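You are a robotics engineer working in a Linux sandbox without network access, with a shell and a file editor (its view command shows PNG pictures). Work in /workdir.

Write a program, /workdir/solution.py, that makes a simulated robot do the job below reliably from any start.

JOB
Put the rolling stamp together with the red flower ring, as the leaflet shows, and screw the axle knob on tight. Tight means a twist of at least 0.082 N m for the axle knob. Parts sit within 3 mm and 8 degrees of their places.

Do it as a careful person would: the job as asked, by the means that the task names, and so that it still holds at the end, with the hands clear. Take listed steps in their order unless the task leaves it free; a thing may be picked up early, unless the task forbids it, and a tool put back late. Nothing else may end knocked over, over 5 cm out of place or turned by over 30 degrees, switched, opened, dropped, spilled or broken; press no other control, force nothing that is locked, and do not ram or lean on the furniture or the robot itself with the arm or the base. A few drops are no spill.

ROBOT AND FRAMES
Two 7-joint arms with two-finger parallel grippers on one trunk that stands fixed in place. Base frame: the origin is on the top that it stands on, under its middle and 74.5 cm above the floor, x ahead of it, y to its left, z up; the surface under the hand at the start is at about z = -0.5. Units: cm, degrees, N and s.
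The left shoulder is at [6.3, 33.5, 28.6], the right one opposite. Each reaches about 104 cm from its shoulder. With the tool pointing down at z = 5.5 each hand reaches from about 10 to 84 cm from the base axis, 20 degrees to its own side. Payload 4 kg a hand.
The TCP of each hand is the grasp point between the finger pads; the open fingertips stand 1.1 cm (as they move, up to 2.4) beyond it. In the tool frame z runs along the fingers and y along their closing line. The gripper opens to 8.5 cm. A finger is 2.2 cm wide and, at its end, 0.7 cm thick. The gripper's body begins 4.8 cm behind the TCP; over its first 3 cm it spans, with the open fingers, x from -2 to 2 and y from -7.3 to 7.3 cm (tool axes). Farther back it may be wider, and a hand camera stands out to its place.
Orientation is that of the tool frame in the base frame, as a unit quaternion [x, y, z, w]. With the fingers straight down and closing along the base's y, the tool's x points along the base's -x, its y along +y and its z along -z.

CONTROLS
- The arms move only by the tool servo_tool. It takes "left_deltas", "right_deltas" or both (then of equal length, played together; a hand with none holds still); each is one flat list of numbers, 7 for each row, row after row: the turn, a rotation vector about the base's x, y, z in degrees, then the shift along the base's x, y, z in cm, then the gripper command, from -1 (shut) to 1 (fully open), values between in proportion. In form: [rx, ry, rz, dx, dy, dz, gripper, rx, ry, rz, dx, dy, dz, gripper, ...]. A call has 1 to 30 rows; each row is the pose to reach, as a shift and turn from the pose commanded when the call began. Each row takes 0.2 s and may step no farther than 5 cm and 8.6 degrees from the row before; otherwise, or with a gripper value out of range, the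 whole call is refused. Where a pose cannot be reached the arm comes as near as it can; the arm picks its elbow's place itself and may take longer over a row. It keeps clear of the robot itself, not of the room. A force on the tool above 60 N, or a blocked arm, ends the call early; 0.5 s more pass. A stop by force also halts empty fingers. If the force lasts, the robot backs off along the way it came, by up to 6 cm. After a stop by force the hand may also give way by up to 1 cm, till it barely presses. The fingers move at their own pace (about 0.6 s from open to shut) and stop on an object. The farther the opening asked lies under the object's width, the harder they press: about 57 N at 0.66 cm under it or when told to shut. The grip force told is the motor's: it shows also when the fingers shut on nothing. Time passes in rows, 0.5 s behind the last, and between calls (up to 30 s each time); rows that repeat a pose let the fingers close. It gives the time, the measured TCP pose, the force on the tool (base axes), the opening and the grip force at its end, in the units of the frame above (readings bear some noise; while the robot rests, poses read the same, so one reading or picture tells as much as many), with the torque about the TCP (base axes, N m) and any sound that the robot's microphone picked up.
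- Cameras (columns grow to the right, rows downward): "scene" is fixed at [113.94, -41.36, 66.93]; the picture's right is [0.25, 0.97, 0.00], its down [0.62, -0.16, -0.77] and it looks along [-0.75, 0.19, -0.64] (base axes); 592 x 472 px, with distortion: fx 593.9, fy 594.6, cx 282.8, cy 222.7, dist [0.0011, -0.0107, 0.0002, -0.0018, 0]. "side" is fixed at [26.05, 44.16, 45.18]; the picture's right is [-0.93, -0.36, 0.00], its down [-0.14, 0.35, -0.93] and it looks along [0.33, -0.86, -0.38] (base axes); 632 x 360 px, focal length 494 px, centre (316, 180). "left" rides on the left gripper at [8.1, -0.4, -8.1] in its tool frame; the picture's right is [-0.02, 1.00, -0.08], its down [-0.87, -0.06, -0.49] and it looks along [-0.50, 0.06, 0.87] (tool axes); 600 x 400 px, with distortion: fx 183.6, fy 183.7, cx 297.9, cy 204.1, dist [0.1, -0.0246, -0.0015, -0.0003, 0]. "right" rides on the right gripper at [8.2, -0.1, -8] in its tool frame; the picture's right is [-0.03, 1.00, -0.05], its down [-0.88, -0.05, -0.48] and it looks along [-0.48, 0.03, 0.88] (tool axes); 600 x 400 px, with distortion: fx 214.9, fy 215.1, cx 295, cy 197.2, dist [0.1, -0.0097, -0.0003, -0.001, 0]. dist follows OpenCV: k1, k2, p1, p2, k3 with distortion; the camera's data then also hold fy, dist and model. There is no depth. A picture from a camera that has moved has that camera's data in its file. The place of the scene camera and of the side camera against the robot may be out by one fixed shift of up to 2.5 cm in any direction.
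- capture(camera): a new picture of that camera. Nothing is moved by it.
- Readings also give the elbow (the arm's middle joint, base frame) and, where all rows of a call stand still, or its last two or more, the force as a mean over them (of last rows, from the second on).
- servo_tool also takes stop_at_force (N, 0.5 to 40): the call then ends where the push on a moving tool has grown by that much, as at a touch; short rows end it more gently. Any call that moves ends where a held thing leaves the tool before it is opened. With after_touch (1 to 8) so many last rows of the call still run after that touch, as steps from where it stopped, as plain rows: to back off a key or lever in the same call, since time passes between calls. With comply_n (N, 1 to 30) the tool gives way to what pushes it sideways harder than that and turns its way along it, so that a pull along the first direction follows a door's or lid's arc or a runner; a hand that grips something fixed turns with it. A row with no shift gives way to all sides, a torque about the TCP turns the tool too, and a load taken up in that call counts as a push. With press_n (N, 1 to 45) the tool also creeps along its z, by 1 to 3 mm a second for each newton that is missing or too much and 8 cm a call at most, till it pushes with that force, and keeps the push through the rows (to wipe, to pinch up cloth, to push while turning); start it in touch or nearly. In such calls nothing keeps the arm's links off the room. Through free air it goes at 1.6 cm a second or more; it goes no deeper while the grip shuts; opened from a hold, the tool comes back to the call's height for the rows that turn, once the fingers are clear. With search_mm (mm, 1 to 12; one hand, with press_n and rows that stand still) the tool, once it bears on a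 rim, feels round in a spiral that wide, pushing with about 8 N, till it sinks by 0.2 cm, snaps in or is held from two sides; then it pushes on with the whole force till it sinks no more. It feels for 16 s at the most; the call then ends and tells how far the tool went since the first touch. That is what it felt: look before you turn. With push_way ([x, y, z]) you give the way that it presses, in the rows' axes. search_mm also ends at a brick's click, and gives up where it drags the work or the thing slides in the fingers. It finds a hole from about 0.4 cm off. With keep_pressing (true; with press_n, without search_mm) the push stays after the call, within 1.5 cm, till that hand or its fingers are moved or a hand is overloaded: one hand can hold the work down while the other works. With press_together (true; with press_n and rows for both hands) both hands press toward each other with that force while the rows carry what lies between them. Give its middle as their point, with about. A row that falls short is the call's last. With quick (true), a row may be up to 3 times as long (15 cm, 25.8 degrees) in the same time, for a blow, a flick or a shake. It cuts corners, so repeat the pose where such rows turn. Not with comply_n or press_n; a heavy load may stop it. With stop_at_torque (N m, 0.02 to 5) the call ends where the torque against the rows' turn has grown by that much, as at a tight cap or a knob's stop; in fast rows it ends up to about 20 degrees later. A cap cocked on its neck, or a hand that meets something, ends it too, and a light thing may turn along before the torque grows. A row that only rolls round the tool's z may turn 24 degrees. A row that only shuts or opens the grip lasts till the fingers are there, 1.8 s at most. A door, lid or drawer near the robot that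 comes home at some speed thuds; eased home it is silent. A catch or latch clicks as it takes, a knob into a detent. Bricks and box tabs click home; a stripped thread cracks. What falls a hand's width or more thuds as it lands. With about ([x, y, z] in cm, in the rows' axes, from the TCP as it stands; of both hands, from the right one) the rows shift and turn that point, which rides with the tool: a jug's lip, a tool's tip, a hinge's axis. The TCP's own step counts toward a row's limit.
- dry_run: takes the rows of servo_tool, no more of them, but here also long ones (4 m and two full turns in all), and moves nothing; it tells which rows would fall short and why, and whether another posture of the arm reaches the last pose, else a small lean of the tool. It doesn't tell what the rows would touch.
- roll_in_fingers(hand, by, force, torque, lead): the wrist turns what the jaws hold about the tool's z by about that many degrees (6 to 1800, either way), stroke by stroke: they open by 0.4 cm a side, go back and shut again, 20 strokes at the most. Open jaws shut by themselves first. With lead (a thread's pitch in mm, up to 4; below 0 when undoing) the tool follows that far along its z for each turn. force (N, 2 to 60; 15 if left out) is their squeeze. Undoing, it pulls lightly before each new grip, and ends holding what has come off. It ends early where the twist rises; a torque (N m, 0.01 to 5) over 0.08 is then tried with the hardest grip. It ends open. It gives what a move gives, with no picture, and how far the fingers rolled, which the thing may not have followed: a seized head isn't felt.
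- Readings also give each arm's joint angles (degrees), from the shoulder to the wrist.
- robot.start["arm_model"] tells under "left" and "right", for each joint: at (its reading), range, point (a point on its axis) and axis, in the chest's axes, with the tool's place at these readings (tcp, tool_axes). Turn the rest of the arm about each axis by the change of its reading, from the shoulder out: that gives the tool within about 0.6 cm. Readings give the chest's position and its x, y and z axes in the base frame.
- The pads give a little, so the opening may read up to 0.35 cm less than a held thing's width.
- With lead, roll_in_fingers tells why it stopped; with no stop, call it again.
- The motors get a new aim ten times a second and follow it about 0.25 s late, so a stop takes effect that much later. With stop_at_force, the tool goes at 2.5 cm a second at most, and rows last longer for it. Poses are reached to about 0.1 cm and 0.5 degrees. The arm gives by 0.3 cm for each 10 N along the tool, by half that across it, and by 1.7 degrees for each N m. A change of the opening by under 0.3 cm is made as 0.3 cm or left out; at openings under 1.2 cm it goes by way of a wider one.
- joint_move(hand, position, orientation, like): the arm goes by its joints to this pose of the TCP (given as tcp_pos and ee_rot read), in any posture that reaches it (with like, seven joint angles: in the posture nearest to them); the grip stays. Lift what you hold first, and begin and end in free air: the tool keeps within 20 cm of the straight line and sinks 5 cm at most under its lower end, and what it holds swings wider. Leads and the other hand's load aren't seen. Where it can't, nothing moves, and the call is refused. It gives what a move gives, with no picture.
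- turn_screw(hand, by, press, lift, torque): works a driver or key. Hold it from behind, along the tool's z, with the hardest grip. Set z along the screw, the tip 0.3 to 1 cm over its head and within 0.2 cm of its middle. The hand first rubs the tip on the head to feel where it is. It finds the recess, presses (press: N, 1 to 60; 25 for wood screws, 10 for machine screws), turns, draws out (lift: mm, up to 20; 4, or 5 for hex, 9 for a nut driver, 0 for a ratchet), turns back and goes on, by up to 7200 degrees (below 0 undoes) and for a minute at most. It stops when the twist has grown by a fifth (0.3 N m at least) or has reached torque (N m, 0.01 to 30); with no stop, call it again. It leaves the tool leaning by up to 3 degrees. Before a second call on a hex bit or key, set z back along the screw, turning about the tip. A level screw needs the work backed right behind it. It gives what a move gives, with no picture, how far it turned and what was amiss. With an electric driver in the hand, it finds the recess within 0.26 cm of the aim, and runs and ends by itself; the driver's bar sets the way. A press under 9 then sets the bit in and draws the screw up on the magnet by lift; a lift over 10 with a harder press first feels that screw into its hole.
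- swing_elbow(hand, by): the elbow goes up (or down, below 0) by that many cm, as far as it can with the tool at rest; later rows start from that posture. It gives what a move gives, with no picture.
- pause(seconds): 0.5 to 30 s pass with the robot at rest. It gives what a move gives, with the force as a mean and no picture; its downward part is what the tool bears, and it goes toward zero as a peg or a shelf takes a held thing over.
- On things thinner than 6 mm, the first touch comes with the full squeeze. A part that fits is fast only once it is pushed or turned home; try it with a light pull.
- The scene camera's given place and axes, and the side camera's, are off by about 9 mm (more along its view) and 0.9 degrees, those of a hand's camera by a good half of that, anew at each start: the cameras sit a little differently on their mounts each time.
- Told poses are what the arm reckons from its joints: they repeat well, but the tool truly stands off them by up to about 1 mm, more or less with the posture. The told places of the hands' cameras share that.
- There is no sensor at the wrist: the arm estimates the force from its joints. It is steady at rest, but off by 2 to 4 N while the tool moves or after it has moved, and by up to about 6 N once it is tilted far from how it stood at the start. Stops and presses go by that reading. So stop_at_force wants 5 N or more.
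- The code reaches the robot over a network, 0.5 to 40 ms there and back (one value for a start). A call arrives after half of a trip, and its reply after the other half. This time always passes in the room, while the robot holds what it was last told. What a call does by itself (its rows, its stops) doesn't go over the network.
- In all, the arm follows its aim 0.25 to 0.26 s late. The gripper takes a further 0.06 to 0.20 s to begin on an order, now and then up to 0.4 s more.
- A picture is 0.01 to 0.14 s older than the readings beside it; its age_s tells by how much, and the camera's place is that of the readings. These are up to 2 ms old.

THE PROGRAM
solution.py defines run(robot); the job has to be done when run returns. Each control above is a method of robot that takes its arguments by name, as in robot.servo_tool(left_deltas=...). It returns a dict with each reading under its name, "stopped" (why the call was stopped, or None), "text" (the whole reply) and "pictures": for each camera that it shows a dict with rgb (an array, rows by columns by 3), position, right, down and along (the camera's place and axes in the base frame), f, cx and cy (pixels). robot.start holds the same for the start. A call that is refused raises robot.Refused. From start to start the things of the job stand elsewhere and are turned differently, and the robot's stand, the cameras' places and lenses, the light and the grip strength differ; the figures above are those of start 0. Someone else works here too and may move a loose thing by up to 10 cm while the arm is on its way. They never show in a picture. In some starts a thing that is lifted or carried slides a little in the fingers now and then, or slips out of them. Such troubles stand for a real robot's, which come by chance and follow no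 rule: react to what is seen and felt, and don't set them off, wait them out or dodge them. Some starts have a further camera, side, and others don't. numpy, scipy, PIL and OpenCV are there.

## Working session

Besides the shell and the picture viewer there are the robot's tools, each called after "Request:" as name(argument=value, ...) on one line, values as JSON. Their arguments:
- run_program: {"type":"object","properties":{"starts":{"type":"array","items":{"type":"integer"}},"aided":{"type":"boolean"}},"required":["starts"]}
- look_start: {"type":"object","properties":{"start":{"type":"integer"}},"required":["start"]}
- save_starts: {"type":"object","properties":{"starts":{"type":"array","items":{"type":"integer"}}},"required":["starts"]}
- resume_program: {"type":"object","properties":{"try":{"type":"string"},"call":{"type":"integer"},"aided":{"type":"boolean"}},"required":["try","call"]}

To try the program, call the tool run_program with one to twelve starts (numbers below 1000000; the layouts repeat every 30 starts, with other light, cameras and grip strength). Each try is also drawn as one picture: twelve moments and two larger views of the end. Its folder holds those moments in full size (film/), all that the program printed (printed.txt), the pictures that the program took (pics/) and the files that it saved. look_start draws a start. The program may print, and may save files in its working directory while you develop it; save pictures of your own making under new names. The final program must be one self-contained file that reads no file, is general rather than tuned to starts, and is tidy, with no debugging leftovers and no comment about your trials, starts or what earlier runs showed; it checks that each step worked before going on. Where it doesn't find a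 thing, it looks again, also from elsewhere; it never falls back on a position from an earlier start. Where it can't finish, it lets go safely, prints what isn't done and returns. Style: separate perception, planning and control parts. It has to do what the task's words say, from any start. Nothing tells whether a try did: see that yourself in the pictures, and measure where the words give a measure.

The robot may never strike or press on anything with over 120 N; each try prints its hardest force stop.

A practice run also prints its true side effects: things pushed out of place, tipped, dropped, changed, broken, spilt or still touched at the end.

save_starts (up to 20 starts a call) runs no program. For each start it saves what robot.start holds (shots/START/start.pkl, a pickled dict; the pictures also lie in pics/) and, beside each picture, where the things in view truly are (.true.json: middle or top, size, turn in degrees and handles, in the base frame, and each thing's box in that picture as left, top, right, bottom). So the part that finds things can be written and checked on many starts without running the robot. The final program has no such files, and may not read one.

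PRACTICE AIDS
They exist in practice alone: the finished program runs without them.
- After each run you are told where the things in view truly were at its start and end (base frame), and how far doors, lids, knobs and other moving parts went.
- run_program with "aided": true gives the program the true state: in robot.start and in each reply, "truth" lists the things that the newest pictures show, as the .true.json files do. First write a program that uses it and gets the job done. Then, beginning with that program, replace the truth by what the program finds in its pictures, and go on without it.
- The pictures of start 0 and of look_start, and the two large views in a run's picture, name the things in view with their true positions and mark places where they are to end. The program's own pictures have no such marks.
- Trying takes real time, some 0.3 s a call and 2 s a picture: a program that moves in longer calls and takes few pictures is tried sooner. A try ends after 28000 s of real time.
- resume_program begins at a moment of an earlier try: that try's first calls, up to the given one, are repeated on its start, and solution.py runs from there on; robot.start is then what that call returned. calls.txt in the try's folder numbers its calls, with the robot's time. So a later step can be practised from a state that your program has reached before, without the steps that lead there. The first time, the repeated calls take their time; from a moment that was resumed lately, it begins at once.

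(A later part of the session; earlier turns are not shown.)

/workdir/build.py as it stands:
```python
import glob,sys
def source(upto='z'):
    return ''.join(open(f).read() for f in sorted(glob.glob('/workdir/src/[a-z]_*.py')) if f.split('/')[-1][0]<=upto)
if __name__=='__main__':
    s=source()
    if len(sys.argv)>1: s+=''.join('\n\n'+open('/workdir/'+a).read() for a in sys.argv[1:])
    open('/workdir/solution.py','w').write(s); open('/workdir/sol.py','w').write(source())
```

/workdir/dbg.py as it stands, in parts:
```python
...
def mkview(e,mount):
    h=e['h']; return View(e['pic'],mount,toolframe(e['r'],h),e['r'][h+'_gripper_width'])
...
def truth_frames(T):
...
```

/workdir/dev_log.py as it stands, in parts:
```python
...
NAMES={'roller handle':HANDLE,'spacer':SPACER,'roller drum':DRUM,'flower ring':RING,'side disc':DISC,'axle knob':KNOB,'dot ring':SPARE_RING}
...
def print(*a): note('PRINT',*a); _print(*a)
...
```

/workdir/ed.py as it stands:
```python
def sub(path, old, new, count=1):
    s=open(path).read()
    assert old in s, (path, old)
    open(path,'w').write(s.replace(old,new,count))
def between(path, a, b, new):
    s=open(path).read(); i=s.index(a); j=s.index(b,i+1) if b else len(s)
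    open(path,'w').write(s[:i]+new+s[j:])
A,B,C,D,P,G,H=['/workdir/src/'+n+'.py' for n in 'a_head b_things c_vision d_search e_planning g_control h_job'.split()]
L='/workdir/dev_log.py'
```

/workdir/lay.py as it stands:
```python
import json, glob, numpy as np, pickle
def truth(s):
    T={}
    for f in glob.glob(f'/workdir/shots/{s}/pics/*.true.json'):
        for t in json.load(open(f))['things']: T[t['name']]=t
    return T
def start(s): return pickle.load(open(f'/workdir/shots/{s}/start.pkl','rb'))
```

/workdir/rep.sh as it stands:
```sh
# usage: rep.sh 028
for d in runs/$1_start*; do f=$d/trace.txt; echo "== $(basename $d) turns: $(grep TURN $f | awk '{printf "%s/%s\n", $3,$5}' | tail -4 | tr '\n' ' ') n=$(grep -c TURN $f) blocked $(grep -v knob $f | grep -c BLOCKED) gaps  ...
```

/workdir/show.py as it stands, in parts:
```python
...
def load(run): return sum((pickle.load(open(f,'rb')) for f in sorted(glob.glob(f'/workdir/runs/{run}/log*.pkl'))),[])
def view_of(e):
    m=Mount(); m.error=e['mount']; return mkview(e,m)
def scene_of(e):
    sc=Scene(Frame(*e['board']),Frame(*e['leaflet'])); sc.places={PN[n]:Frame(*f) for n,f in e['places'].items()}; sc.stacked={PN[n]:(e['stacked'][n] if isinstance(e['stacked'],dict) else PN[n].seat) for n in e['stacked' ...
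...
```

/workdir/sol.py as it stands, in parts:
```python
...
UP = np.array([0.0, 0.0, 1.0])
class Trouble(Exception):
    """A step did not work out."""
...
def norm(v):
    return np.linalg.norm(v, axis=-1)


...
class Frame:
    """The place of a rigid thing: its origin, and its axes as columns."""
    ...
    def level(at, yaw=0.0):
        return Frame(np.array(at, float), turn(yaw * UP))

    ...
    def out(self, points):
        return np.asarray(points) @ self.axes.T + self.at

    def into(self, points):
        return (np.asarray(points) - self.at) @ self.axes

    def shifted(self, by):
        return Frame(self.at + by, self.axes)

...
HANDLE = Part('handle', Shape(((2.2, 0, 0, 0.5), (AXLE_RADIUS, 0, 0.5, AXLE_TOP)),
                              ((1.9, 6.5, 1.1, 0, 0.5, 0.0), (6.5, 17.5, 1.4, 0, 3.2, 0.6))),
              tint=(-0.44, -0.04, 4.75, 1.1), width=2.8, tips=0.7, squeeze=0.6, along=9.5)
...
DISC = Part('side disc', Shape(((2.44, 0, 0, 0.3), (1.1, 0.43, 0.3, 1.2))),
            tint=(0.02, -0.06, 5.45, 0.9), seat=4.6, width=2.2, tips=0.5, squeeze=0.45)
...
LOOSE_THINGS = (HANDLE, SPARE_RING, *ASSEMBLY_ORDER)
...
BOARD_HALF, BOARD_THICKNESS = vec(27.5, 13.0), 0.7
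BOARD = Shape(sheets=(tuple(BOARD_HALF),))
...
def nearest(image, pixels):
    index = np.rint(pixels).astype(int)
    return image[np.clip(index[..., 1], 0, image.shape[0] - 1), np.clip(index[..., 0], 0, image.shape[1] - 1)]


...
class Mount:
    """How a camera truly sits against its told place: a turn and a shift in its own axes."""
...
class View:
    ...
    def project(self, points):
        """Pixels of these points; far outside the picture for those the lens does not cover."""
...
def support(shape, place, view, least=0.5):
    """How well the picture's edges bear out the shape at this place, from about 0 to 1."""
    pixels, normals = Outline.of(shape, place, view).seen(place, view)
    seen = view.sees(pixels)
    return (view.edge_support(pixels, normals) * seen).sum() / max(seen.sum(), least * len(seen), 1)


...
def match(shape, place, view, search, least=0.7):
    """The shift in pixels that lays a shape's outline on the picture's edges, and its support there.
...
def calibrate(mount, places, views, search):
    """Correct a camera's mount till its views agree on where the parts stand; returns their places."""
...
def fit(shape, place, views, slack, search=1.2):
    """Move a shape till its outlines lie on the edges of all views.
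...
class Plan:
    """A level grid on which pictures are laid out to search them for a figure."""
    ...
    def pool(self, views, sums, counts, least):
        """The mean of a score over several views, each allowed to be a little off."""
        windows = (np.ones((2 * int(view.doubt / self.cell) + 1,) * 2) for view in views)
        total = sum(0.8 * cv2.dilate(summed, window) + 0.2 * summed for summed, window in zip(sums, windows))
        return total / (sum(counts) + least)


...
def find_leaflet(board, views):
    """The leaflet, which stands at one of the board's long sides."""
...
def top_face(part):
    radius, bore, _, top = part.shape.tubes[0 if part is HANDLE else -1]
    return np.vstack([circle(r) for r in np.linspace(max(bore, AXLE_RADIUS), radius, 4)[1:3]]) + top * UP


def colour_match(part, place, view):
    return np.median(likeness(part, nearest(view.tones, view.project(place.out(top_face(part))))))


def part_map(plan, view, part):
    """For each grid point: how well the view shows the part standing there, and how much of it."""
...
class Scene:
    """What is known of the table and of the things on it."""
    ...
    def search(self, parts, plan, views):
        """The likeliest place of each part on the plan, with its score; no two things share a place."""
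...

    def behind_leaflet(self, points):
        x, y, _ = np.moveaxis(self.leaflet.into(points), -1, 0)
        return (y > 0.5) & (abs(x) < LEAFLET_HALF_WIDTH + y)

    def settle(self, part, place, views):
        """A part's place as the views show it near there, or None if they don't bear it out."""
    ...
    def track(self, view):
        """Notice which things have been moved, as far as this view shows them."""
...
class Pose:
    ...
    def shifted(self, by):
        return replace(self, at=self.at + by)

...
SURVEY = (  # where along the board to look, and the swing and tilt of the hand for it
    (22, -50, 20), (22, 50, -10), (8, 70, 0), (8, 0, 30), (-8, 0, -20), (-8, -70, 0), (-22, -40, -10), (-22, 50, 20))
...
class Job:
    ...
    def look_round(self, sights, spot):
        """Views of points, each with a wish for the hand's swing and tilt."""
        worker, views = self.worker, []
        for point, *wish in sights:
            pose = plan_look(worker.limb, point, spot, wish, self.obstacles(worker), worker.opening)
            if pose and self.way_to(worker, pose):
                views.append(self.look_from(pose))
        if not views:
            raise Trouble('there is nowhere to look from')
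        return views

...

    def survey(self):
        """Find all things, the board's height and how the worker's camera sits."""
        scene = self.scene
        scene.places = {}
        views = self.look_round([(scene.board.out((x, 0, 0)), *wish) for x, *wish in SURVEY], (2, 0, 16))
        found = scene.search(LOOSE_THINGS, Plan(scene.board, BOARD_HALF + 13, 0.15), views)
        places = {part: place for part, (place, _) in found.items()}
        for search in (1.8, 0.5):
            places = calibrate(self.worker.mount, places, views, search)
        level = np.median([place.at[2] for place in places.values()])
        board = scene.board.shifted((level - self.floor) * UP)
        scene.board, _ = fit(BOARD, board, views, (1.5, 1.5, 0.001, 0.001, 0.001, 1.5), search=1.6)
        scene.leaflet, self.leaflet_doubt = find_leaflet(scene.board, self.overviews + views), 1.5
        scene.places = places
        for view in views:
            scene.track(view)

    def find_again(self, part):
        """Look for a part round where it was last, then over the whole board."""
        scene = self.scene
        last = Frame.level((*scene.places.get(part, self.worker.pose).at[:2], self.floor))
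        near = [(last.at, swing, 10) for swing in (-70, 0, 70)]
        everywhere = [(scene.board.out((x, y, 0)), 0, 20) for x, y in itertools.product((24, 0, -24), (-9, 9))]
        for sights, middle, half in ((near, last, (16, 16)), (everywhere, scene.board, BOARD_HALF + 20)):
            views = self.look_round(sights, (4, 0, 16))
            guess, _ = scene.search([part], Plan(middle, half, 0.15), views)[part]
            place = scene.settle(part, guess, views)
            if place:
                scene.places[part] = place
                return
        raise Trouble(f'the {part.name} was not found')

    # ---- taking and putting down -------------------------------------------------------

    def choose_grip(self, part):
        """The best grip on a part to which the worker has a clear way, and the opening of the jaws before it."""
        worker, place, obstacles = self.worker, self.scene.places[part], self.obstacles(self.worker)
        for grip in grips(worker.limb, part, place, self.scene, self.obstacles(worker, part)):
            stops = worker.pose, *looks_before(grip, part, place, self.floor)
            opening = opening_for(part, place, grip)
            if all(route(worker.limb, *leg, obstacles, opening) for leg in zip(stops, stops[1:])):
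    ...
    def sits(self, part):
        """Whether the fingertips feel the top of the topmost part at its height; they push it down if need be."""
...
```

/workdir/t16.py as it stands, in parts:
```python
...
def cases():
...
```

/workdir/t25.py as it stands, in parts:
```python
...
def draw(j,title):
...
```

View /workdir/v/b.png

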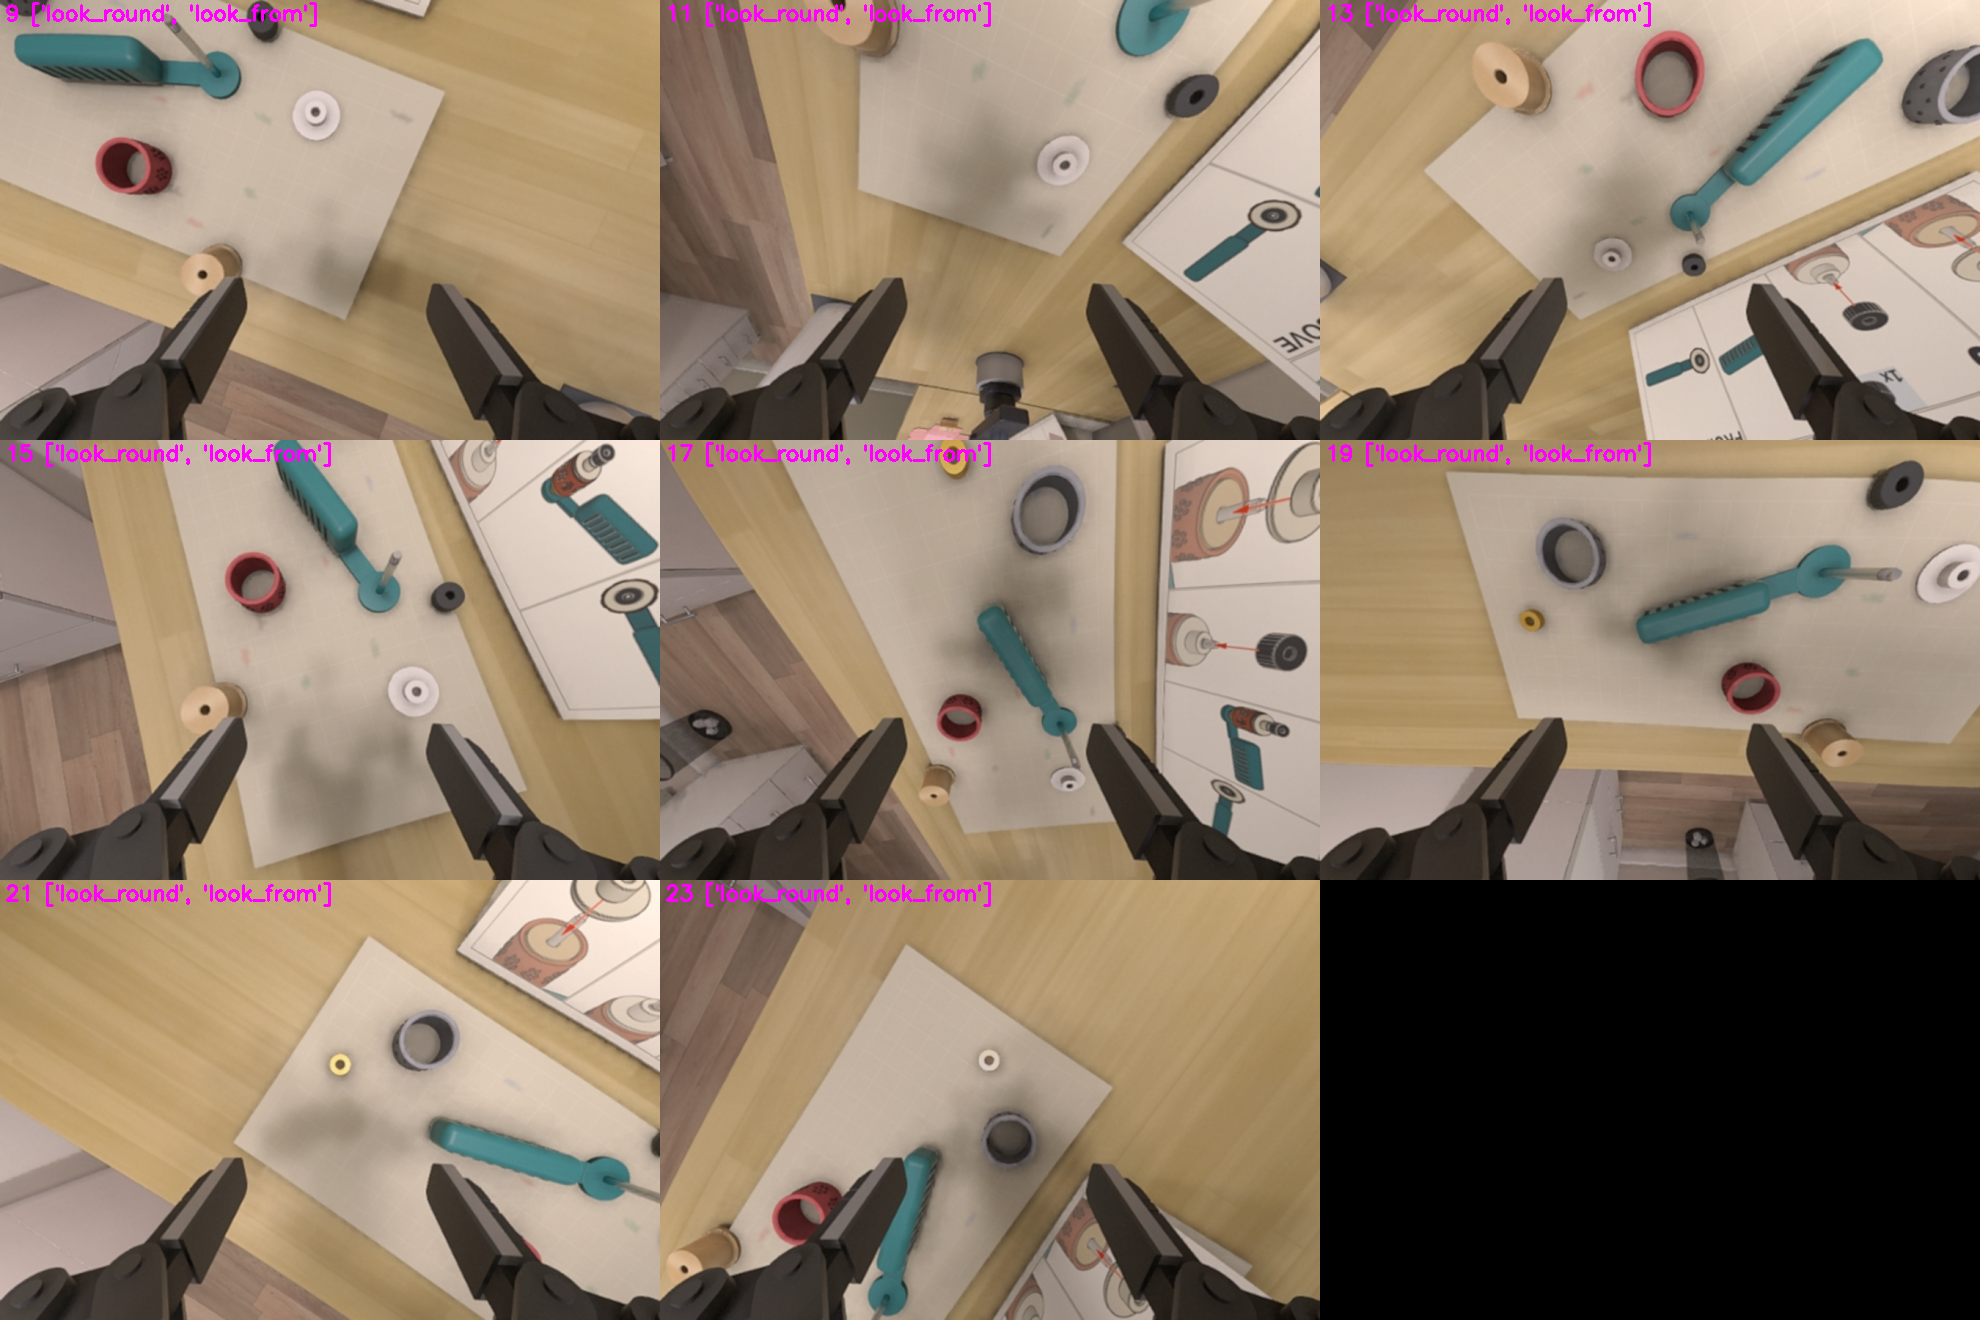

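View /workdir/v/a.png

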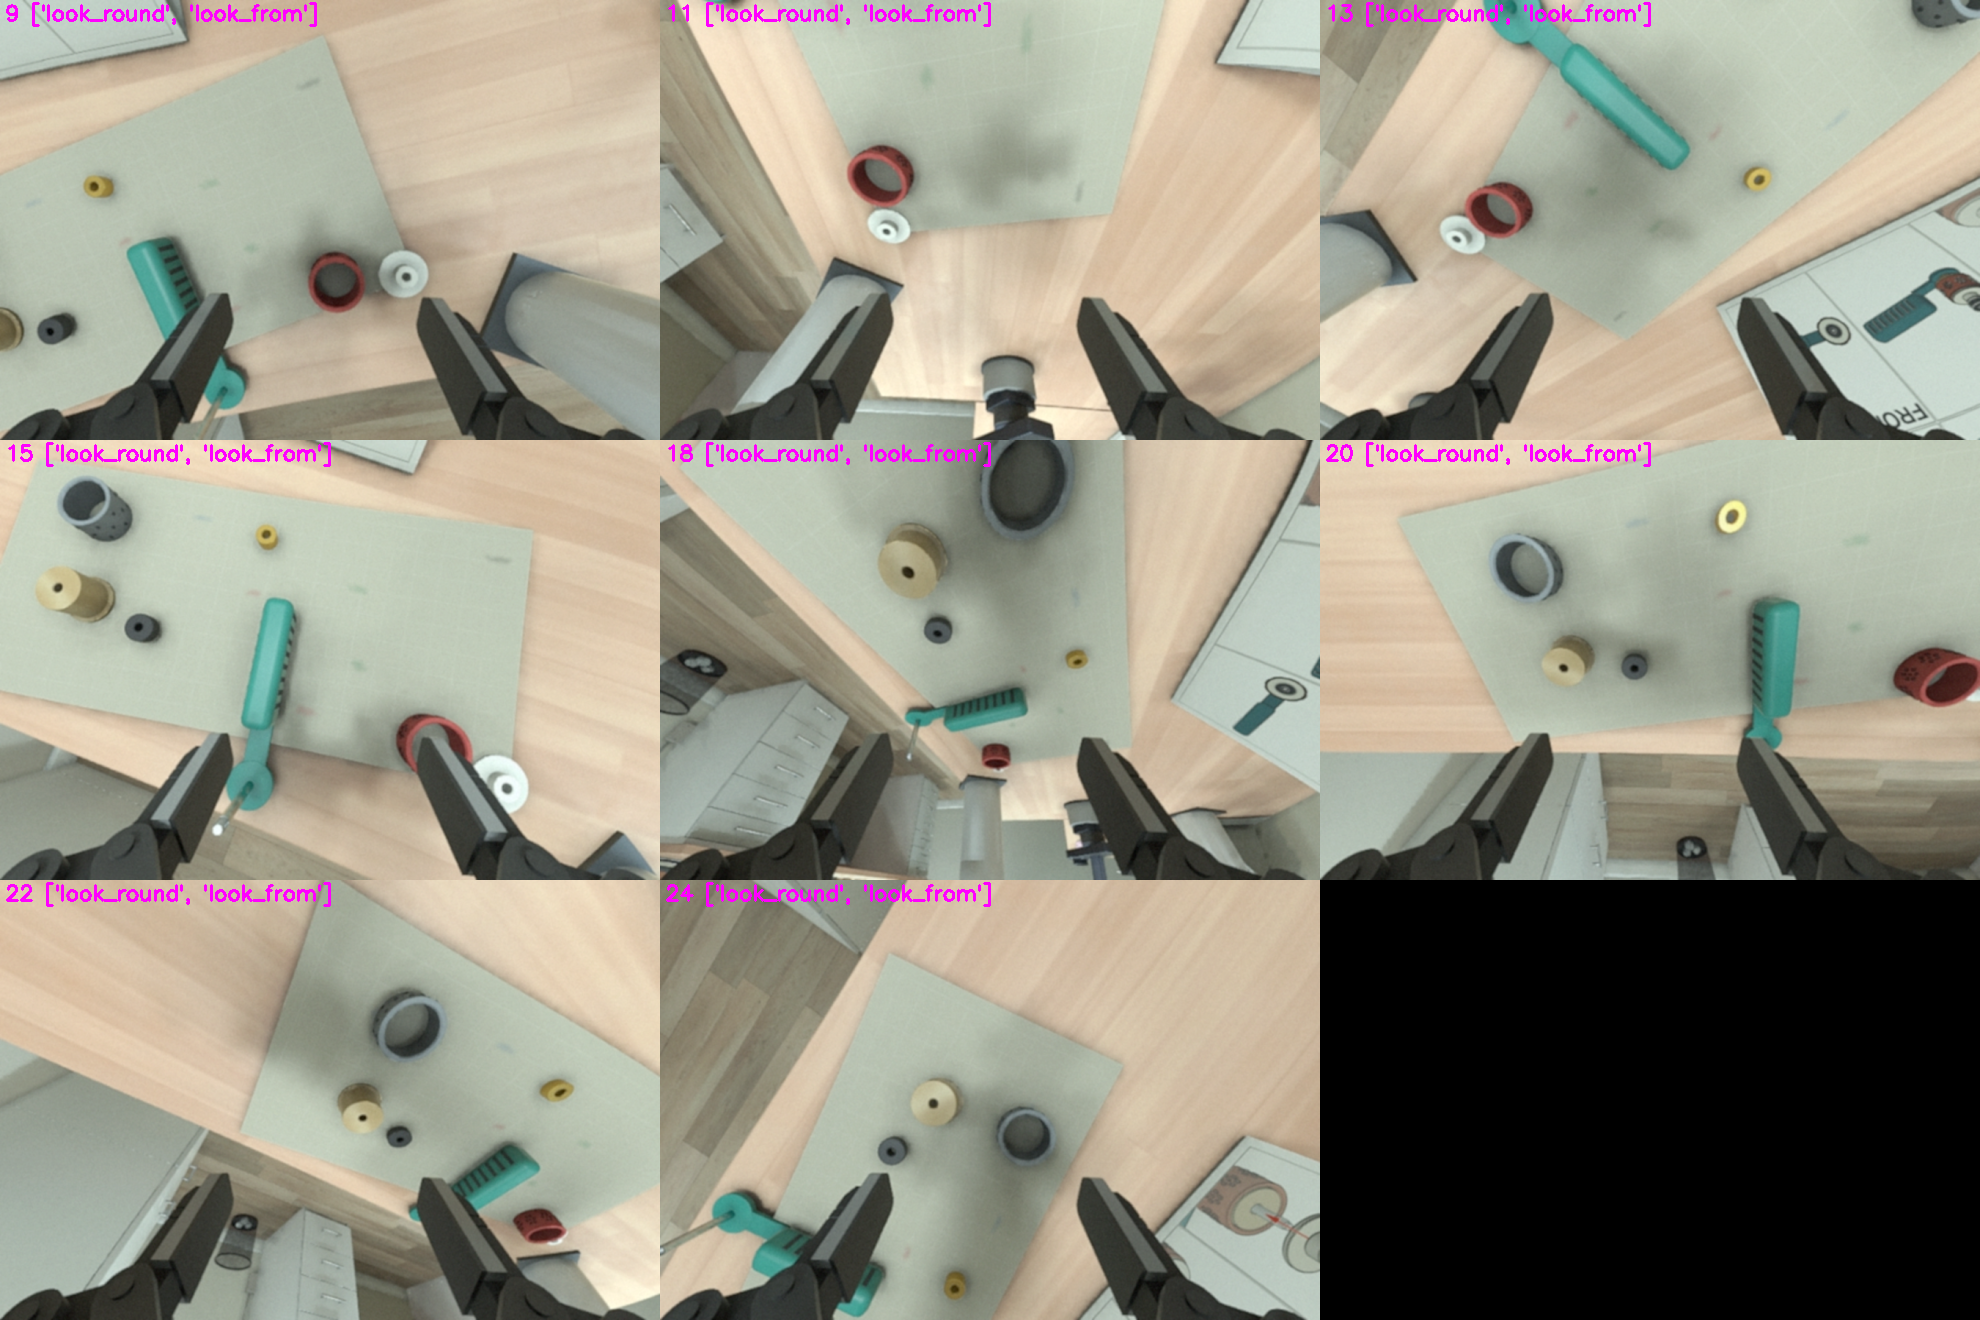

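```bash
cd /workdir && export OMP_NUM_THREADS=1 && cat t16.py; cat > t30.py <<'E'
from show import *
L=load('036_start135'); E=[e for e in L if 'survey' in e['stack']]
e2=[e for e in L if e['places']][0]; sc=scene_of(e2); print('mount',e2['mount'].round(2),'rough board',E[0]['board'][0])
for name,m,board in (('raw',Mount(),Frame(*E[0]['board'])),('cal',view_of(e2).mount,sc.board)):
    V=[mkview(e,m) for e in E]; plan=Plan(board,BOARD_HALF+13,0.15)
    maps=[part_map(plan,v,DISC) for v in V]; s=plan.pool(V,*zip(*maps),least=0.5)
    for tag,at in (('true',(45.9,11.0)),('false',(55.1,28.6))):
        near=norm(plan.points[...,:2]-at)<1.3
        print(name,tag,'%.3f'%s[near].max(),' '.join('%.2f/%.1f'%(a[near].max(),b[near].max()) for a,b in maps))
T=Frame.level((45.9,11,0.65))
print([ '%.2f'%support(DISC.shape,T,v) for v in V]); print(['%.2f'%colour_match(DISC,T,v) for v in V]); print([match(DISC.shape,T,v,1.0) for v in V])
for v in V[:5]:
    r,g,b=np.median(nearest(v.tones,v.project(T.out(top_face(DISC)))),0); print(np.round([r-g,b-g,(r+g+b)/3],2))
E
python t30.py; sed -n 160,190p runs/036_start135/trace.txt | cut -c1-110
```

```text
# survey search on all logs: margin of the true place over the best other place
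from show import *
import lay
def tint(t):
    r,g,b=np.median(t,0); return [r-g,b-g,(r+g+b)/3]
def cases():
    for name,L in logs():
        S=[e for e in L if e['tag']=='survey']; C=[e for e in L if e['tag'].startswith('cal')]
        T=dict(lay.truth(int(name.split('start')[1])%30)); T.update(S[-1]['truth']); yield name,S+C[::3],T
    seen=set()
    for d in sorted(glob.glob('runs/02[4-9]_*')+glob.glob('runs/03*'))[::-1]:
        name=d.split('/')[1]; s=int(name.split('start')[1])
        if s in seen or not glob.glob(d+'/log00.pkl'): continue
        L=pickle.load(open(d+'/log00.pkl','rb')); S=[e for e in L if 'survey' in e['stack']][:8]
        if not S: continue
        seen.add(s); T={}
        for e in S[::-1]: T.update(e['truth'])
        if 'project board' in T: yield name,S,T
TT={}
for name,S,T in list(cases())[int(sys.argv[1])::2]:
    F=truth_frames(T); V=[mkview(e,Mount()) for e in S]; b=F['project board']
    sc=Scene(Frame.level((*b.at[:2],0),b.yaw),F.get('rolling stamp leaflet',Frame.level((500,500,0))))
    R=sc.search(LOOSE_THINGS,Plan(sc.board,BOARD_HALF+13,0.15),V); out=[]
    for n,p in NAMES.items():
        if n not in F: continue
        d=norm((R[p][0].at-F[n].at)[:2]); out.append('%s %.2f%s'%(p.name[:4],R[p][1],' WRONG' if d>2 else ''))
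        tt=[]
        for v in V:
            sh,s=match(p.shape,F[n],v,1.0)
            if s and s>0.5: tt.append(tint(nearest(v.tones,v.project(F[n].out(top_face(p)))+sh)))
        if tt: TT.setdefault(p.name,[]).append(np.median(tt,0))
    print(name,' | '.join(out))
for n,t in TT.items(): print(n,np.min(t,0).round(2),np.median(t,0).round(2),np.max(t,0).round(2))
mount [-0.19 -0.58  0.23  0.09  0.26  1.67] rough board [63.5 15.5  0. ]
raw true 0.246 0.39/1.0 0.39/1.0 0.40/1.0 0.37/1.0 0.11/1.0 0.02/1.0 0.03/0.8 0.00/0.0
raw false 0.111 0.13/1.0 0.00/0.3 0.13/1.0 0.13/1.0 0.17/1.0 0.12/1.0 0.00/0.0 0.09/0.8
cal true 0.628 0.78/1.0 0.67/1.0 0.53/1.0 0.80/1.0 0.65/1.0 0.65/1.0 0.00/0.1 0.00/0.0
cal false 0.124 0.13/1.0 0.00/0.0 0.11/1.0 0.15/1.0 0.14/1.0 0.11/0.8 0.00/0.0 0.03/0.5
['0.71', '0.56', '0.73', '0.61', '0.57', '0.60', '0.00', '0.00']
['0.99', '0.96', '0.76', '0.99', '0.93', '0.99', '0.81', '0.01']
[(array([0.7783404 , 0.58823013]), np.float64(0.7782842448174307)), (array([-0.96182221,  0.94485578]), np.float64(0.738258586105031)), (array([-0.65623236, -0.03437851]), np.float64(0.755647625973874)), (array([-0.32545748,  1.25397138]), np.float64(0.8806834917481752)), (array([-0.5878448 ,  0.10416418]), np.float64(0.6248842743971367)), (array([1.04118512, 0.76594662]), np.float64(0.794948018327551)), (array([0., 0.]), None), (array([0., 0.]), None)]
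[ 0.08 -0.02  5.45]
[ 0.09 -0.04  5.32]
[ 0.1  -0.06  5.11]
[ 0.08 -0.02  5.43]
[ 0.08 -0.04  5.23]
129 l t 239.0 ['sits', 'rise'] [43.36, 23.95, 8.88] F [-1.2, 1.1, -0.4] T -0.12 el 65.37 w 4.59 0.1  
130 l t 240.1 ['sits', 'rise'] [43.37, 23.95, 12.47] F [-2.4, -1.1, 0.8] T -0.04 el 66.7 w 4.59 0.1  
   SITS flower ring True
131 l t 242.4 ['look_from', 'travel'] [46.96, 29.37, 10.48] F [-1.7, -0.8, 0.9] T 0.11 el 64.8 w 3.8 0.0  
132 pic ['take_upright', 'take', 'locate', 'look_from']
133 l t 244.4 ['look_from', 'travel'] [55.19, 28.59, 5.25] F [-1.3, 0.0, 0.5] T -0.07 el 59.09 w 3.8 0.0  
134 pic ['take_upright', 'take', 'locate', 'look_from']
   measure side disc None
135 l t 248.1 ['look_from', 'travel'] [53.99, 35.18, 15.53] F [-1.1, 0.0, 0.8] T -0.08 el 60.9 w 3.8 0.1  
136 pic ['locate', 'find_again', 'look_round', 'look_from']
137 l t 251.3 ['look_from', 'travel'] [48.45, 29.25, 15.57] F [-0.4, 1.0, 0.3] T -0.08 el 67.59 w 3.8 0.1  
138 pic ['locate', 'find_again', 'look_round', 'look_from']
139 l t 254.5 ['look_from', 'travel'] [52.8, 22.28, 15.53] F [-1.5, 1.4, 0.5] T -0.1 el 64.4 w 3.8 0.0  
140 pic ['locate', 'find_again', 'look_round', 'look_from']
141 l t 258.2 ['look_from', 'travel'] [32.25, 27.58, 15.54] F [-0.8, -0.1, -0.6] T -0.18 el 70.6 w 3.8 0.0  
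142 pic ['locate', 'find_again', 'look_round', 'look_from']
143 l t 260.6 ['look_from', 'travel'] [32.68, 15.56, 14.19] F [-1.2, 0.6, 0.0] T -0.13 el 69.8 w 3.8 0.1  
144 pic ['locate', 'find_again', 'look_round', 'look_from']
145 l t 263.0 ['look_from', 'travel'] [53.64, 26.71, 14.11] F [-1.7, -0.1, -0.6] T -0.19 el 67.1 w 3.8 0.0  
146 pic ['locate', 'find_again', 'look_round', 'look_from']
147 l t 264.9 ['look_from', 'travel'] [53.82, 11.32, 14.16] F [-0.6, 0.2, 0.3] T -0.18 el 65.6 w 3.8 0.1  
148 pic ['locate', 'find_again', 'look_round', 'look_from']
149 l t 267.5 ['look_from', 'travel'] [77.63, 25.73, 14.15] F [-1.9, 0.3, -0.2] T -0.31 el 55.39 w 3.8 0.0  
150 pic ['locate', 'find_again', 'look_round', 'look_from']
151 l t 269.7 ['look_from', 'travel'] [77.44, 9.67, 14.14] F [-1.1, -0.7, -0.9] T -0.29 el 52.51 w 3.8 0.0  
152 pic ['locate', 'find_again', 'look_round', 'look_from']
153 l t 272.2 ['release', 'set_jaws'] [77.44, 9.67, 14.16] F [-1.1, -0.9, -1.1] T -0.29 el 52.51 w 4.88 0.1  
PRINT the side disc was not found; trying again
154 l t 275.4 ['look_from', 'travel'] [46.93, 29.37, 10.45] F [-0.2, -0.1, 0.2] T 0.08 el 65.21 w 3.8 0.1  
155 pic ['take_upright', 'take', 'locate', 'look_from']
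156 l t 277.4 ['look_from', 'travel'] [55.13, 28.63, 5.25] F [-1.4, 1.0, -0.6] T 0.0 el 59.62 w 3.8 0.1  
```

```bash
cd /workdir && export OMP_NUM_THREADS=1 && cat >> t30.py <<'E'
F=truth_frames(L[0]['truth']|L[1]['truth'])
for l in (F['rolling stamp leaflet'],Frame(*E[0]['leaflet']),sc.leaflet): print(l.at.round(1),round(l.yaw),l.into((45.9,11,0)).round(1))
for p,f in sc.places.items(): print(p.name,f.at.round(1),round(f.yaw))
sc0=Scene(Frame(*E[0]['board']),Frame(*E[0]['leaflet'])); V=[mkview(e,Mount()) for e in E]
for p,(f,s) in sc0.search(LOOSE_THINGS,Plan(sc0.board,BOARD_HALF+13,0.15),V).items(): print(p.name,f.at.round(1),round(f.yaw),s)
E
python t30.py | tail -17
```

```text
[60.2 -0.9  0. ] -179 [ 14.1 -12.1   0. ]
[58.1 -2.8 -0.7] 180 [ 12.2 -13.8   0.7]
[60.2 -1.2 -0.2] -178 [ 13.8 -12.7   0.2]
spacer [84.8 15.2  0.6] 0
dot ring [45.7 11.4 -1.5] 0
axle knob [53.6  4.8  0.6] 0
flower ring [61.1 22.6  0.6] 0
drum [50.3 29.7  0.5] 0
handle [56.4 10.8  0.5] 14
side disc [55.1 28.6  0. ] 0
spacer [85.8 14.8  0. ] 0 0.46278137
dot ring [46.2 10.9  0. ] 0 0.33841497
axle knob [54.4  3.9  0. ] 0 0.33706176
flower ring [61.  22.4  0. ] 0 0.29977074
drum [49.6 30.4  0. ] 0 0.2393833
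handle [56.9 10.7  0. ] 14 0.23096819
side disc [55.1 28.6  0. ] 0 0.111071385
```

```bash
cd /workdir && export OMP_NUM_THREADS=1 && python - <<'E'
from ed import *
between(H,"    def survey(self):","    # ---- taking and putting down",'''    def survey(self):
        """Find all things, the board's height and how the worker's camera sits."""
        scene = self.scene
        views = self.look_round([(scene.board.out((x, 0, 0)), *wish) for x, *wish in SURVEY], (2, 0, 16))
        if len(views) < 3:
            raise Trouble('the board cannot be looked at from enough sides')
        scene.take_stock(views, self.worker.mount)
        scene.leaflet, self.leaflet_doubt = find_leaflet(scene.board, self.overviews + views), 1.5

    def find_again(self, part):
        """Look for a part round where it was last, then for all loose things over the whole board."""
        scene = self.scene
        last = Frame.level((*scene.places.get(part, self.worker.pose).at[:2], self.floor))
        views = self.look_round([(last.at, swing, 10) for swing in (-70, 0, 70)], (4, 0, 16))
        if part in scene.refind([part], Plan(last, (16, 16), 0.15), views):
            return
        spots = scene.board.out([(x, y, 0) for x in (24, 0, -24) for y in (-9, 9)])
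        views = self.look_round([(spot, 0, 20) for spot in spots], (4, 0, 16))
        loose = [thing for thing in LOOSE_THINGS if thing not in scene.stacked]
        if part not in scene.refind(loose, Plan(scene.board, BOARD_HALF + 20, 0.15), views):
            raise Trouble(f'the {part.name} was not found')

''')
sub(H,"""        if not views:
            raise Trouble('there is nowhere to look from')
""","")
sub(D,"    def behind_leaflet(",'''    def take_stock(self, views, mount):
        """Find all things, correct the camera's mount and the board's place by them, and do both once more."""
        for searches in ((1.8, 0.5), (0.8, 0.4)):
            found = self.search(LOOSE_THINGS, Plan(self.board, BOARD_HALF + 13, 0.15), views)
            self.places = {part: place for part, (place, _) in found.items()}
            for search in searches:
                self.places = calibrate(mount, self.places, views, search)
            rise = np.median([place.at[2] for place in self.places.values()]) - self.board.at[2]
            self.board, _ = fit(BOARD, self.board.shifted(rise * UP), views, (1.5, 1.5, 0.001, 0.001, 0.001, 1.5), 1.6)
        for view in views:
            self.track(view)

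    def refind(self, parts, plan, views):
        """Note the places of those parts that the views bear out somewhere on the plan; returns them."""
        guesses = self.search(parts, plan, views) if views else {}
        found = {part: place for part, (guess, _) in guesses.items() if (place := self.settle(part, guess, views))}
        self.places.update(found)
        return found

    def behind_leaflet(''')
E
python build.py dev_log.py; cat > t31.py <<'E'
# whole survey, offline, against the truth; old result in brackets
from show import *
import time
seen=set(); cases=[]
for d in sorted(glob.glob('runs/02[6-9]_*')+glob.glob('runs/0[3-9]*'))[::-1]:
    s=int(d.split('start')[1])
    if s not in seen and glob.glob(d+'/log00.pkl'): seen.add(s); cases.append(d)
if len(sys.argv)>2: cases=['runs/'+a for a in sys.argv[2:]]
else: cases=cases[int(sys.argv[1])::2]
for d in cases:
    L=pickle.load(open(d+'/log00.pkl','rb')); S=[e for e in L if 'survey' in e['stack']][:8]
    after=[e for e in L if e['places'] and 'survey' not in e['stack']]
    if not S or not after: continue
    T={}
    for e in S: T.update(e['truth'])
    F=truth_frames(T); m=Mount(); V=[mkview(e,m) for e in S]; t=time.time()
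    sc=Scene(Frame(*S[0]['board']),Frame(*S[0]['leaflet'])); sc.take_stock(V,m); old=scene_of(after[0])
    def err(sc):
        E={n:sc.places[p].at-F[n].at for n,p in NAMES.items() if n in F and p in sc.places}
        a=max(E,key=lambda n:norm(E[n][:2])); b=max((n for n in E if T[n]['tilt']<3),key=lambda n:abs(E[n][2]))
        return 'xy %.2f %s z %+.2f %s floor %+.2f'%(norm(E[a][:2]),NAMES[a].name[:3],E[b][2],NAMES[b].name[:3],sc.board.at[2]-np.median([F[n].at[2] for n in E]))
    print(d[5:],err(sc),'[',err(old),'] mz %.2f %.0fs'%(m.error[5],time.time()-t),flush=True)
E
python t31.py x 036_start122 036_start135; (python t31.py 0 > o0.txt 2>&1 & python t31.py 1 > o1.txt 2>&1; wait); cat o0.txt o1.txt | wc -l
```

```text
036_start122 xy 0.15 dru z -0.13 sid floor -0.04 [ xy 0.47 sid z -0.73 sid floor -0.06 ] mz 1.04 14s
036_start135 xy 0.22 han z -0.15 han floor -0.14 [ xy 33.45 dot z -2.21 dot floor -0.20 ] mz 1.66 12s
60
```

```bash
cd /workdir && cat o0.txt o1.txt | awk '{z=$6<0?-$6:$6; zo=$15<0?-$15:$15; f=$9<0?-$9:$9; if($3>0.3||z>0.22||$12>0.3||zo>0.22||f>0.13)print}'; cat o0.txt o1.txt | awk '{print $21}' | sort -n | tr '\n' ' '
```

```text
036_start127 xy 0.49 spa z +0.60 spa floor -0.06 [ xy 0.24 spa z +0.30 spa floor -0.08 ] mz 0.87 13s
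036_start121 xy 0.17 han z -0.17 dru floor -0.14 [ xy 0.26 spa z -0.16 dru floor -0.14 ] mz 0.78 12s
033_start98 xy 0.09 flo z -0.08 spa floor -0.00 [ xy 0.70 han z -0.13 han floor -0.02 ] mz -0.94 13s
033_start100 xy 0.23 spa z +0.21 han floor +0.03 [ xy 0.23 spa z -0.37 dot floor -0.05 ] mz -1.12 14s
029_start7 xy 0.40 spa z +0.67 spa floor -0.07 [ xy 0.42 spa z +0.64 spa floor -0.06 ] mz -0.24 13s
029_start2 xy 0.07 dru z -0.10 axl floor -0.08 [ xy 0.28 han z -0.37 han floor -0.11 ] mz 0.99 13s
036_start135 xy 0.22 han z -0.15 han floor -0.14 [ xy 33.45 dot z -2.21 dot floor -0.20 ] mz 1.66 15s
036_start122 xy 0.15 dru z -0.13 sid floor -0.04 [ xy 0.47 sid z -0.73 sid floor -0.06 ] mz 1.04 12s
033_start97 xy 0.53 spa z +0.67 spa floor -0.05 [ xy 0.13 spa z +0.11 spa floor -0.05 ] mz -0.16 14s
033_start79 xy 0.19 han z -0.20 dot floor -0.08 [ xy 0.18 han z +0.24 sid floor -0.09 ] mz -0.04 13s
031_start84 xy 15.27 han z -0.09 flo floor -0.04 [ xy 15.48 han z +0.20 han floor -0.04 ] mz -0.20 14s
028_start8 xy 0.10 spa z -0.23 han floor -0.10 [ xy 0.22 han z -0.17 han floor -0.09 ] mz 0.31 12s
-1.50 -1.37 -1.14 -1.12 -0.99 -0.94 -0.94 -0.80 -0.77 -0.71 -0.69 -0.61 -0.40 -0.32 -0.27 -0.27 -0.24 -0.20 -0.19 -0.18 -0.18 -0.16 -0.16 -0.15 -0.09 -0.08 -0.07 -0.06 -0.04 -0.04 -0.03 0.04 0.05 0.09 0.13 0.21 0.21 0.22 0.28 0.31 0.37 0.43 0.43 0.44 0.46 0.47 0.48 0.50 0.55 0.66 0.75 0.77 0.78 0.80 0.87 0.99 1.03 1.04 1.06 1.66 
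```

```bash
cd /workdir && export OMP_NUM_THREADS=1; bash rep.sh 036 | cut -c1-140; grep "PRINT\|measure handle" runs/031_start84/trace.txt | cut -c1-150 | head; cat > t32.py <<'E'
from show import *
L=load(sys.argv[1]); S=[e for e in L if 'survey' in e['stack']][:8]
for e in S: t=e['truth'].get('roller handle'); print(e['n'],t and (t['centre'],t['yaw']))
m=Mount(); V=[mkview(e,m) for e in S]; sc=Scene(Frame(*S[0]['board']),Frame(*S[0]['leaflet'])); sc.take_stock(V,m); h=sc.places[HANDLE]; print(h.at,h.yaw)
E
python t32.py 031_start84
```

```text
== 036_start114 turns: 0/5.97 0/5.92 1/5.87 1/5.87  n=16 blocked 0 gaps -0.01 0.02 0.02 -0.03 -0.01 -0.01  minelbow 42.11 lifts 9 0
== 036_start115 turns: 0/5.97 0/5.92 1/5.87 1/5.87  n=16 blocked 3 gaps 0.13 0.13 0.16 0.15 0.14 0.16  minelbow 42.49 lifts 14 0
== 036_start116 turns: 0/5.97 0/5.92 1/5.90 1/5.90  n=16 blocked 0 gaps -0.05 -0.07 -0.02 -0.07 -0.09 -0.08  minelbow 39.48 lifts 3 0
== 036_start121 turns: 0/5.97 0/5.92 1/5.90 1/5.90  n=16 blocked 0 gaps 0.06 0.05 0.11 0.06 0.06 0.06  minelbow 44.31 lifts 1 0
== 036_start122 turns:  n=0 blocked 0 gaps 0.05 0.06 0.07  minelbow 48.1 lifts 1 0
== 036_start123 turns: 0/5.92 0/5.87 0/5.82 1/5.81  n=17 blocked 0 gaps 0.03 0.02 0.05 0.02 0.02 0.11  minelbow 47.09 lifts 2 0
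== 036_start126 turns: 0/5.97 0/5.92 1/5.90 1/5.90  n=16 blocked 0 gaps 0.04 0.05 0.09 0.03 0.03 0.03  minelbow 46.91 lifts 3 0
== 036_start127 turns: 0/5.97 0/5.92 1/5.90 1/5.90  n=16 blocked 0 gaps 0.02 -0.74 0.05 0.05 0.04 0.01 -0.00  minelbow 43.9 lifts 3 0
== 036_start128 turns: 0/5.97 0/5.92 1/5.90 1/5.90  n=16 blocked 4 gaps -0.00 -0.00 0.00 -0.02 -0.03 -0.02  minelbow 42.79 lifts 8 0
== 036_start131 turns: 0/5.92 0/5.87 1/5.86 1/5.86  n=17 blocked 0 gaps -0.00 -0.00 0.00 -0.04 -0.03 0.02  minelbow 40.42 lifts 14 0
== 036_start135 turns:  n=0 blocked 2 gaps 0.14 0.12 0.16  minelbow 40.81 lifts 2 0
== 036_start136 turns: 0/5.97 0/5.92 1/5.90 1/5.90  n=16 blocked 0 gaps 0.02 -0.00 0.04 -0.02 -0.00 -0.01  minelbow 46.59 lifts 15 0
   measure handle None
   measure handle (array([ 68.89, -32.95,  -0.24]), 0, array([-0.04,  0.02, -0.04]))
PRINT The stamp is put together and its axle knob is tight.
9 ([62.0, -36.2, 3.1], -155.0)
11 ([62.0, -36.2, 3.1], -155.0)
14 ([62.0, -36.2, 3.1], -155.0)
16 ([62.0, -36.2, 3.1], -155.0)
18 ([62.0, -36.2, 3.1], -155.0)
20 ([62.0, -36.2, 3.1], -155.0)
22 ([62.0, -36.2, 3.1], -155.0)
24 ([62.0, -36.2, 3.1], -155.0)
[ 55.21430052 -39.6654057   -0.24314313] 24.000000000000004
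```

```bash
cd /workdir && export OMP_NUM_THREADS=1; cat >> t32.py <<'E'
plan=Plan(sc.board,BOARD_HALF+13,0.15); maps=[part_map(plan,v,HANDLE) for v in V]; s=plan.pool(V,*zip(*maps),least=0.5)
T=Frame.level((68.9,-32.95,-0.2),-155)
for tag,f in (('true',T),('false',h)):
    near=norm(plan.points[...,:2]-f.at[:2])<1.0
    print(tag,'%.3f'%s[near].max(),' '.join('%.2f/%.1f'%(a[near].max(),b[near].max()) for a,b in maps),'| sup',' '.join('%.2f'%support(HANDLE.shape,f,v) for v in V),'| col',' '.join('%.2f'%colour_match(HANDLE,f,v) for v in V))
for v in V:
    r,g,b=np.median(nearest(v.tones,v.project(T.out(top_face(HANDLE)))),0); print(np.round([r-g,b-g,(r+g+b)/3],2),end=' ')
E
python t32.py 031_start84 | tail -3; grep -h "TAP" runs/036_start115/trace.txt runs/036_start128/trace.txt runs/036_start135/trace.txt | cut -c1-90
```

```text
true 0.362 0.00/0.0 0.22/0.7 0.32/1.0 0.00/0.0 0.00/0.4 0.47/1.0 0.36/1.0 0.48/1.0 | sup 0.00 0.52 0.50 0.02 0.50 0.59 0.59 0.64 | col 0.02 0.65 0.62 0.02 0.97 0.97 0.70 0.98
false 0.133 0.00/0.0 0.10/0.9 0.02/0.6 0.14/0.8 0.12/1.0 0.17/1.0 0.14/1.0 0.21/1.0 | sup 0.00 0.20 0.36 0.15 0.16 0.14 0.19 0.16 | col 0.02 0.19 0.03 0.59 0.96 0.94 0.22 0.78
[ 0.12 -0.12  5.38] [-0.62 -0.12  4.81] [-0.63 -0.11  4.72] [ 0.12 -0.11  5.33] [-0.36 -0.09  4.84] [-0.49 -0.09  4.96] [-0.62 -0.1   4.8 ] [-0.49 -0.09  4.91]    TAP spacer BLOCKED [-5.00e-03  1.70e-02  6.48e+00] [-1.5 -0.7  0.6]
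   TAP spacer BLOCKED [-0.018  0.042  6.49 ] [-0.9  1.7 -0.4]
   TAP spacer BLOCKED [0.008 0.052 6.51 ] [-0.7  0.2 -0.7]
   TAP spacer ok [0.037 0.018 6.09 ] [-2.5  0.7  1.1]
   TAP drum ok [ 5.00e-03 -3.80e-02  6.07e+00] [-0.3  1.   0.2]
   TAP flower ring ok [ 0.015 -0.044  4.038] [0.3 2.  0.8]
   TAP side disc ok [-0.039 -0.007  6.05 ] [-0.4  1.1  0. ]
   TAP axle knob ok [ 0.007 -0.007  6.64 ] [-1.1  2.   4.2]
   TAP spacer ok [-0.034  0.02   6.07 ] [-0.5 -1.  -1.3]
   TAP drum ok [0.007 0.037 6.09 ] [-1.2  1.3 -0.5]
   TAP flower ring ok [-0.062  0.028  4.025] [-1.2  0.3  0.9]
   TAP side disc BLOCKED [0.052 0.02  6.54 ] [-1.2  0.1  1. ]
   TAP side disc BLOCKED [0.026 0.015 6.45 ] [0.3 0.1 1. ]
   TAP side disc BLOCKED [ 0.055 -0.025  6.51 ] [-1.2  0.   0.5]
   TAP side disc BLOCKED [0.085 0.04  6.57 ] [-1.7  0.   0.2]
   TAP side disc ok [ 0.009 -0.047  6.07 ] [-0.5  0.  -0.7]
   TAP axle knob ok [0.    0.034 6.62 ] [-0.9 -0.5  3.2]
   TAP spacer ok [-0.045 -0.028  6.02 ] [-1.  -0.5  1. ]
   TAP drum ok [ 0.007 -0.029  6.08 ] [0.1 0.5 0.6]
   TAP flower ring BLOCKED [ 1.000e-02 -1.000e-03  4.482e+00] [-1.  -0.6  0. ]
   TAP flower ring BLOCKED [0.037 0.029 4.472] [-0.9 -0.5 -0.3]
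   TAP flower ring ok [ 0.1   -0.017  4.072] [-1.3 -0.6 -0.1]
```

```bash
cd /workdir && export OMP_NUM_THREADS=1; cat > t33.py <<'E'
from show import *
L=load('031_start84'); S=[e for e in L if 'survey' in e['stack']][:8]
m=Mount(); V=[mkview(e,m) for e in S]; sc=Scene(Frame(*S[0]['board']),Frame(*S[0]['leaflet'])); tr=sc.track; sc.track=lambda v:None; sc.take_stock(V,m)
ims=[]
for k,v in enumerate(V):
    h=sc.places[HANDLE]; print(k,h.at.round(1),round(h.yaw),match(HANDLE.shape,h,v,0.5)[1],support(HANDLE.shape,h,v)); tr(v)
    if sc.places[HANDLE] is not h: ims+=[draw(v,HANDLE.shape,h,160,2),draw(v,HANDLE.shape,sc.places[HANDLE],160,2)]
if ims: cv2.imwrite('v/a.png',np.hstack(ims))
for r in range(2):
    m.error*=r if False else 1
    print({p.name:(f.at.round(1).tolist(),round(float(s),2)) for p,(f,s) in sc.search(LOOSE_THINGS,Plan(sc.board,BOARD_HALF+13,0.15),V).items()})
E
python t33.py
```

```text
0 [ 55.2 -39.7  -0.2] 24 None 0.0
1 [ 55.2 -39.7  -0.2] 24 0.2963112117200584 0.19972591556569158
2 [ 55.2 -39.7  -0.2] 24 None 0.35671404564037323
3 [ 55.2 -39.7  -0.2] 24 None 0.1471880598731982
4 [ 55.2 -39.7  -0.2] 24 0.1892442786050488 0.15634286961889338
5 [ 55.2 -39.7  -0.2] 24 0.28211054296224186 0.14337886063752944
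6 [ 55.2 -39.7  -0.2] 24 0.1834224052117105 0.19373449294576933
7 [ 55.2 -39.7  -0.2] 24 0.19424635413893088 0.1616091443033277
{'side disc': ([40.6, -37.5, -0.2], 0.7), 'spacer': ([69.1, -38.5, -0.2], 0.62), 'axle knob': ([36.6, -8.2, -0.2], 0.59), 'dot ring': ([55.5, -48.5, -0.2], 0.56), 'flower ring': ([50.7, -16.8, -0.2], 0.45), 'drum': ([73.9, -43.5, -0.2], 0.36), 'handle': ([55.2, -39.7, -0.2], 0.13)}
{'side disc': ([40.6, -37.5, -0.2], 0.7), 'spacer': ([69.1, -38.5, -0.2], 0.62), 'axle knob': ([36.6, -8.2, -0.2], 0.59), 'dot ring': ([55.5, -48.5, -0.2], 0.56), 'flower ring': ([50.7, -16.8, -0.2], 0.45), 'drum': ([73.9, -43.5, -0.2], 0.36), 'handle': ([55.2, -39.7, -0.2], 0.13)}
```

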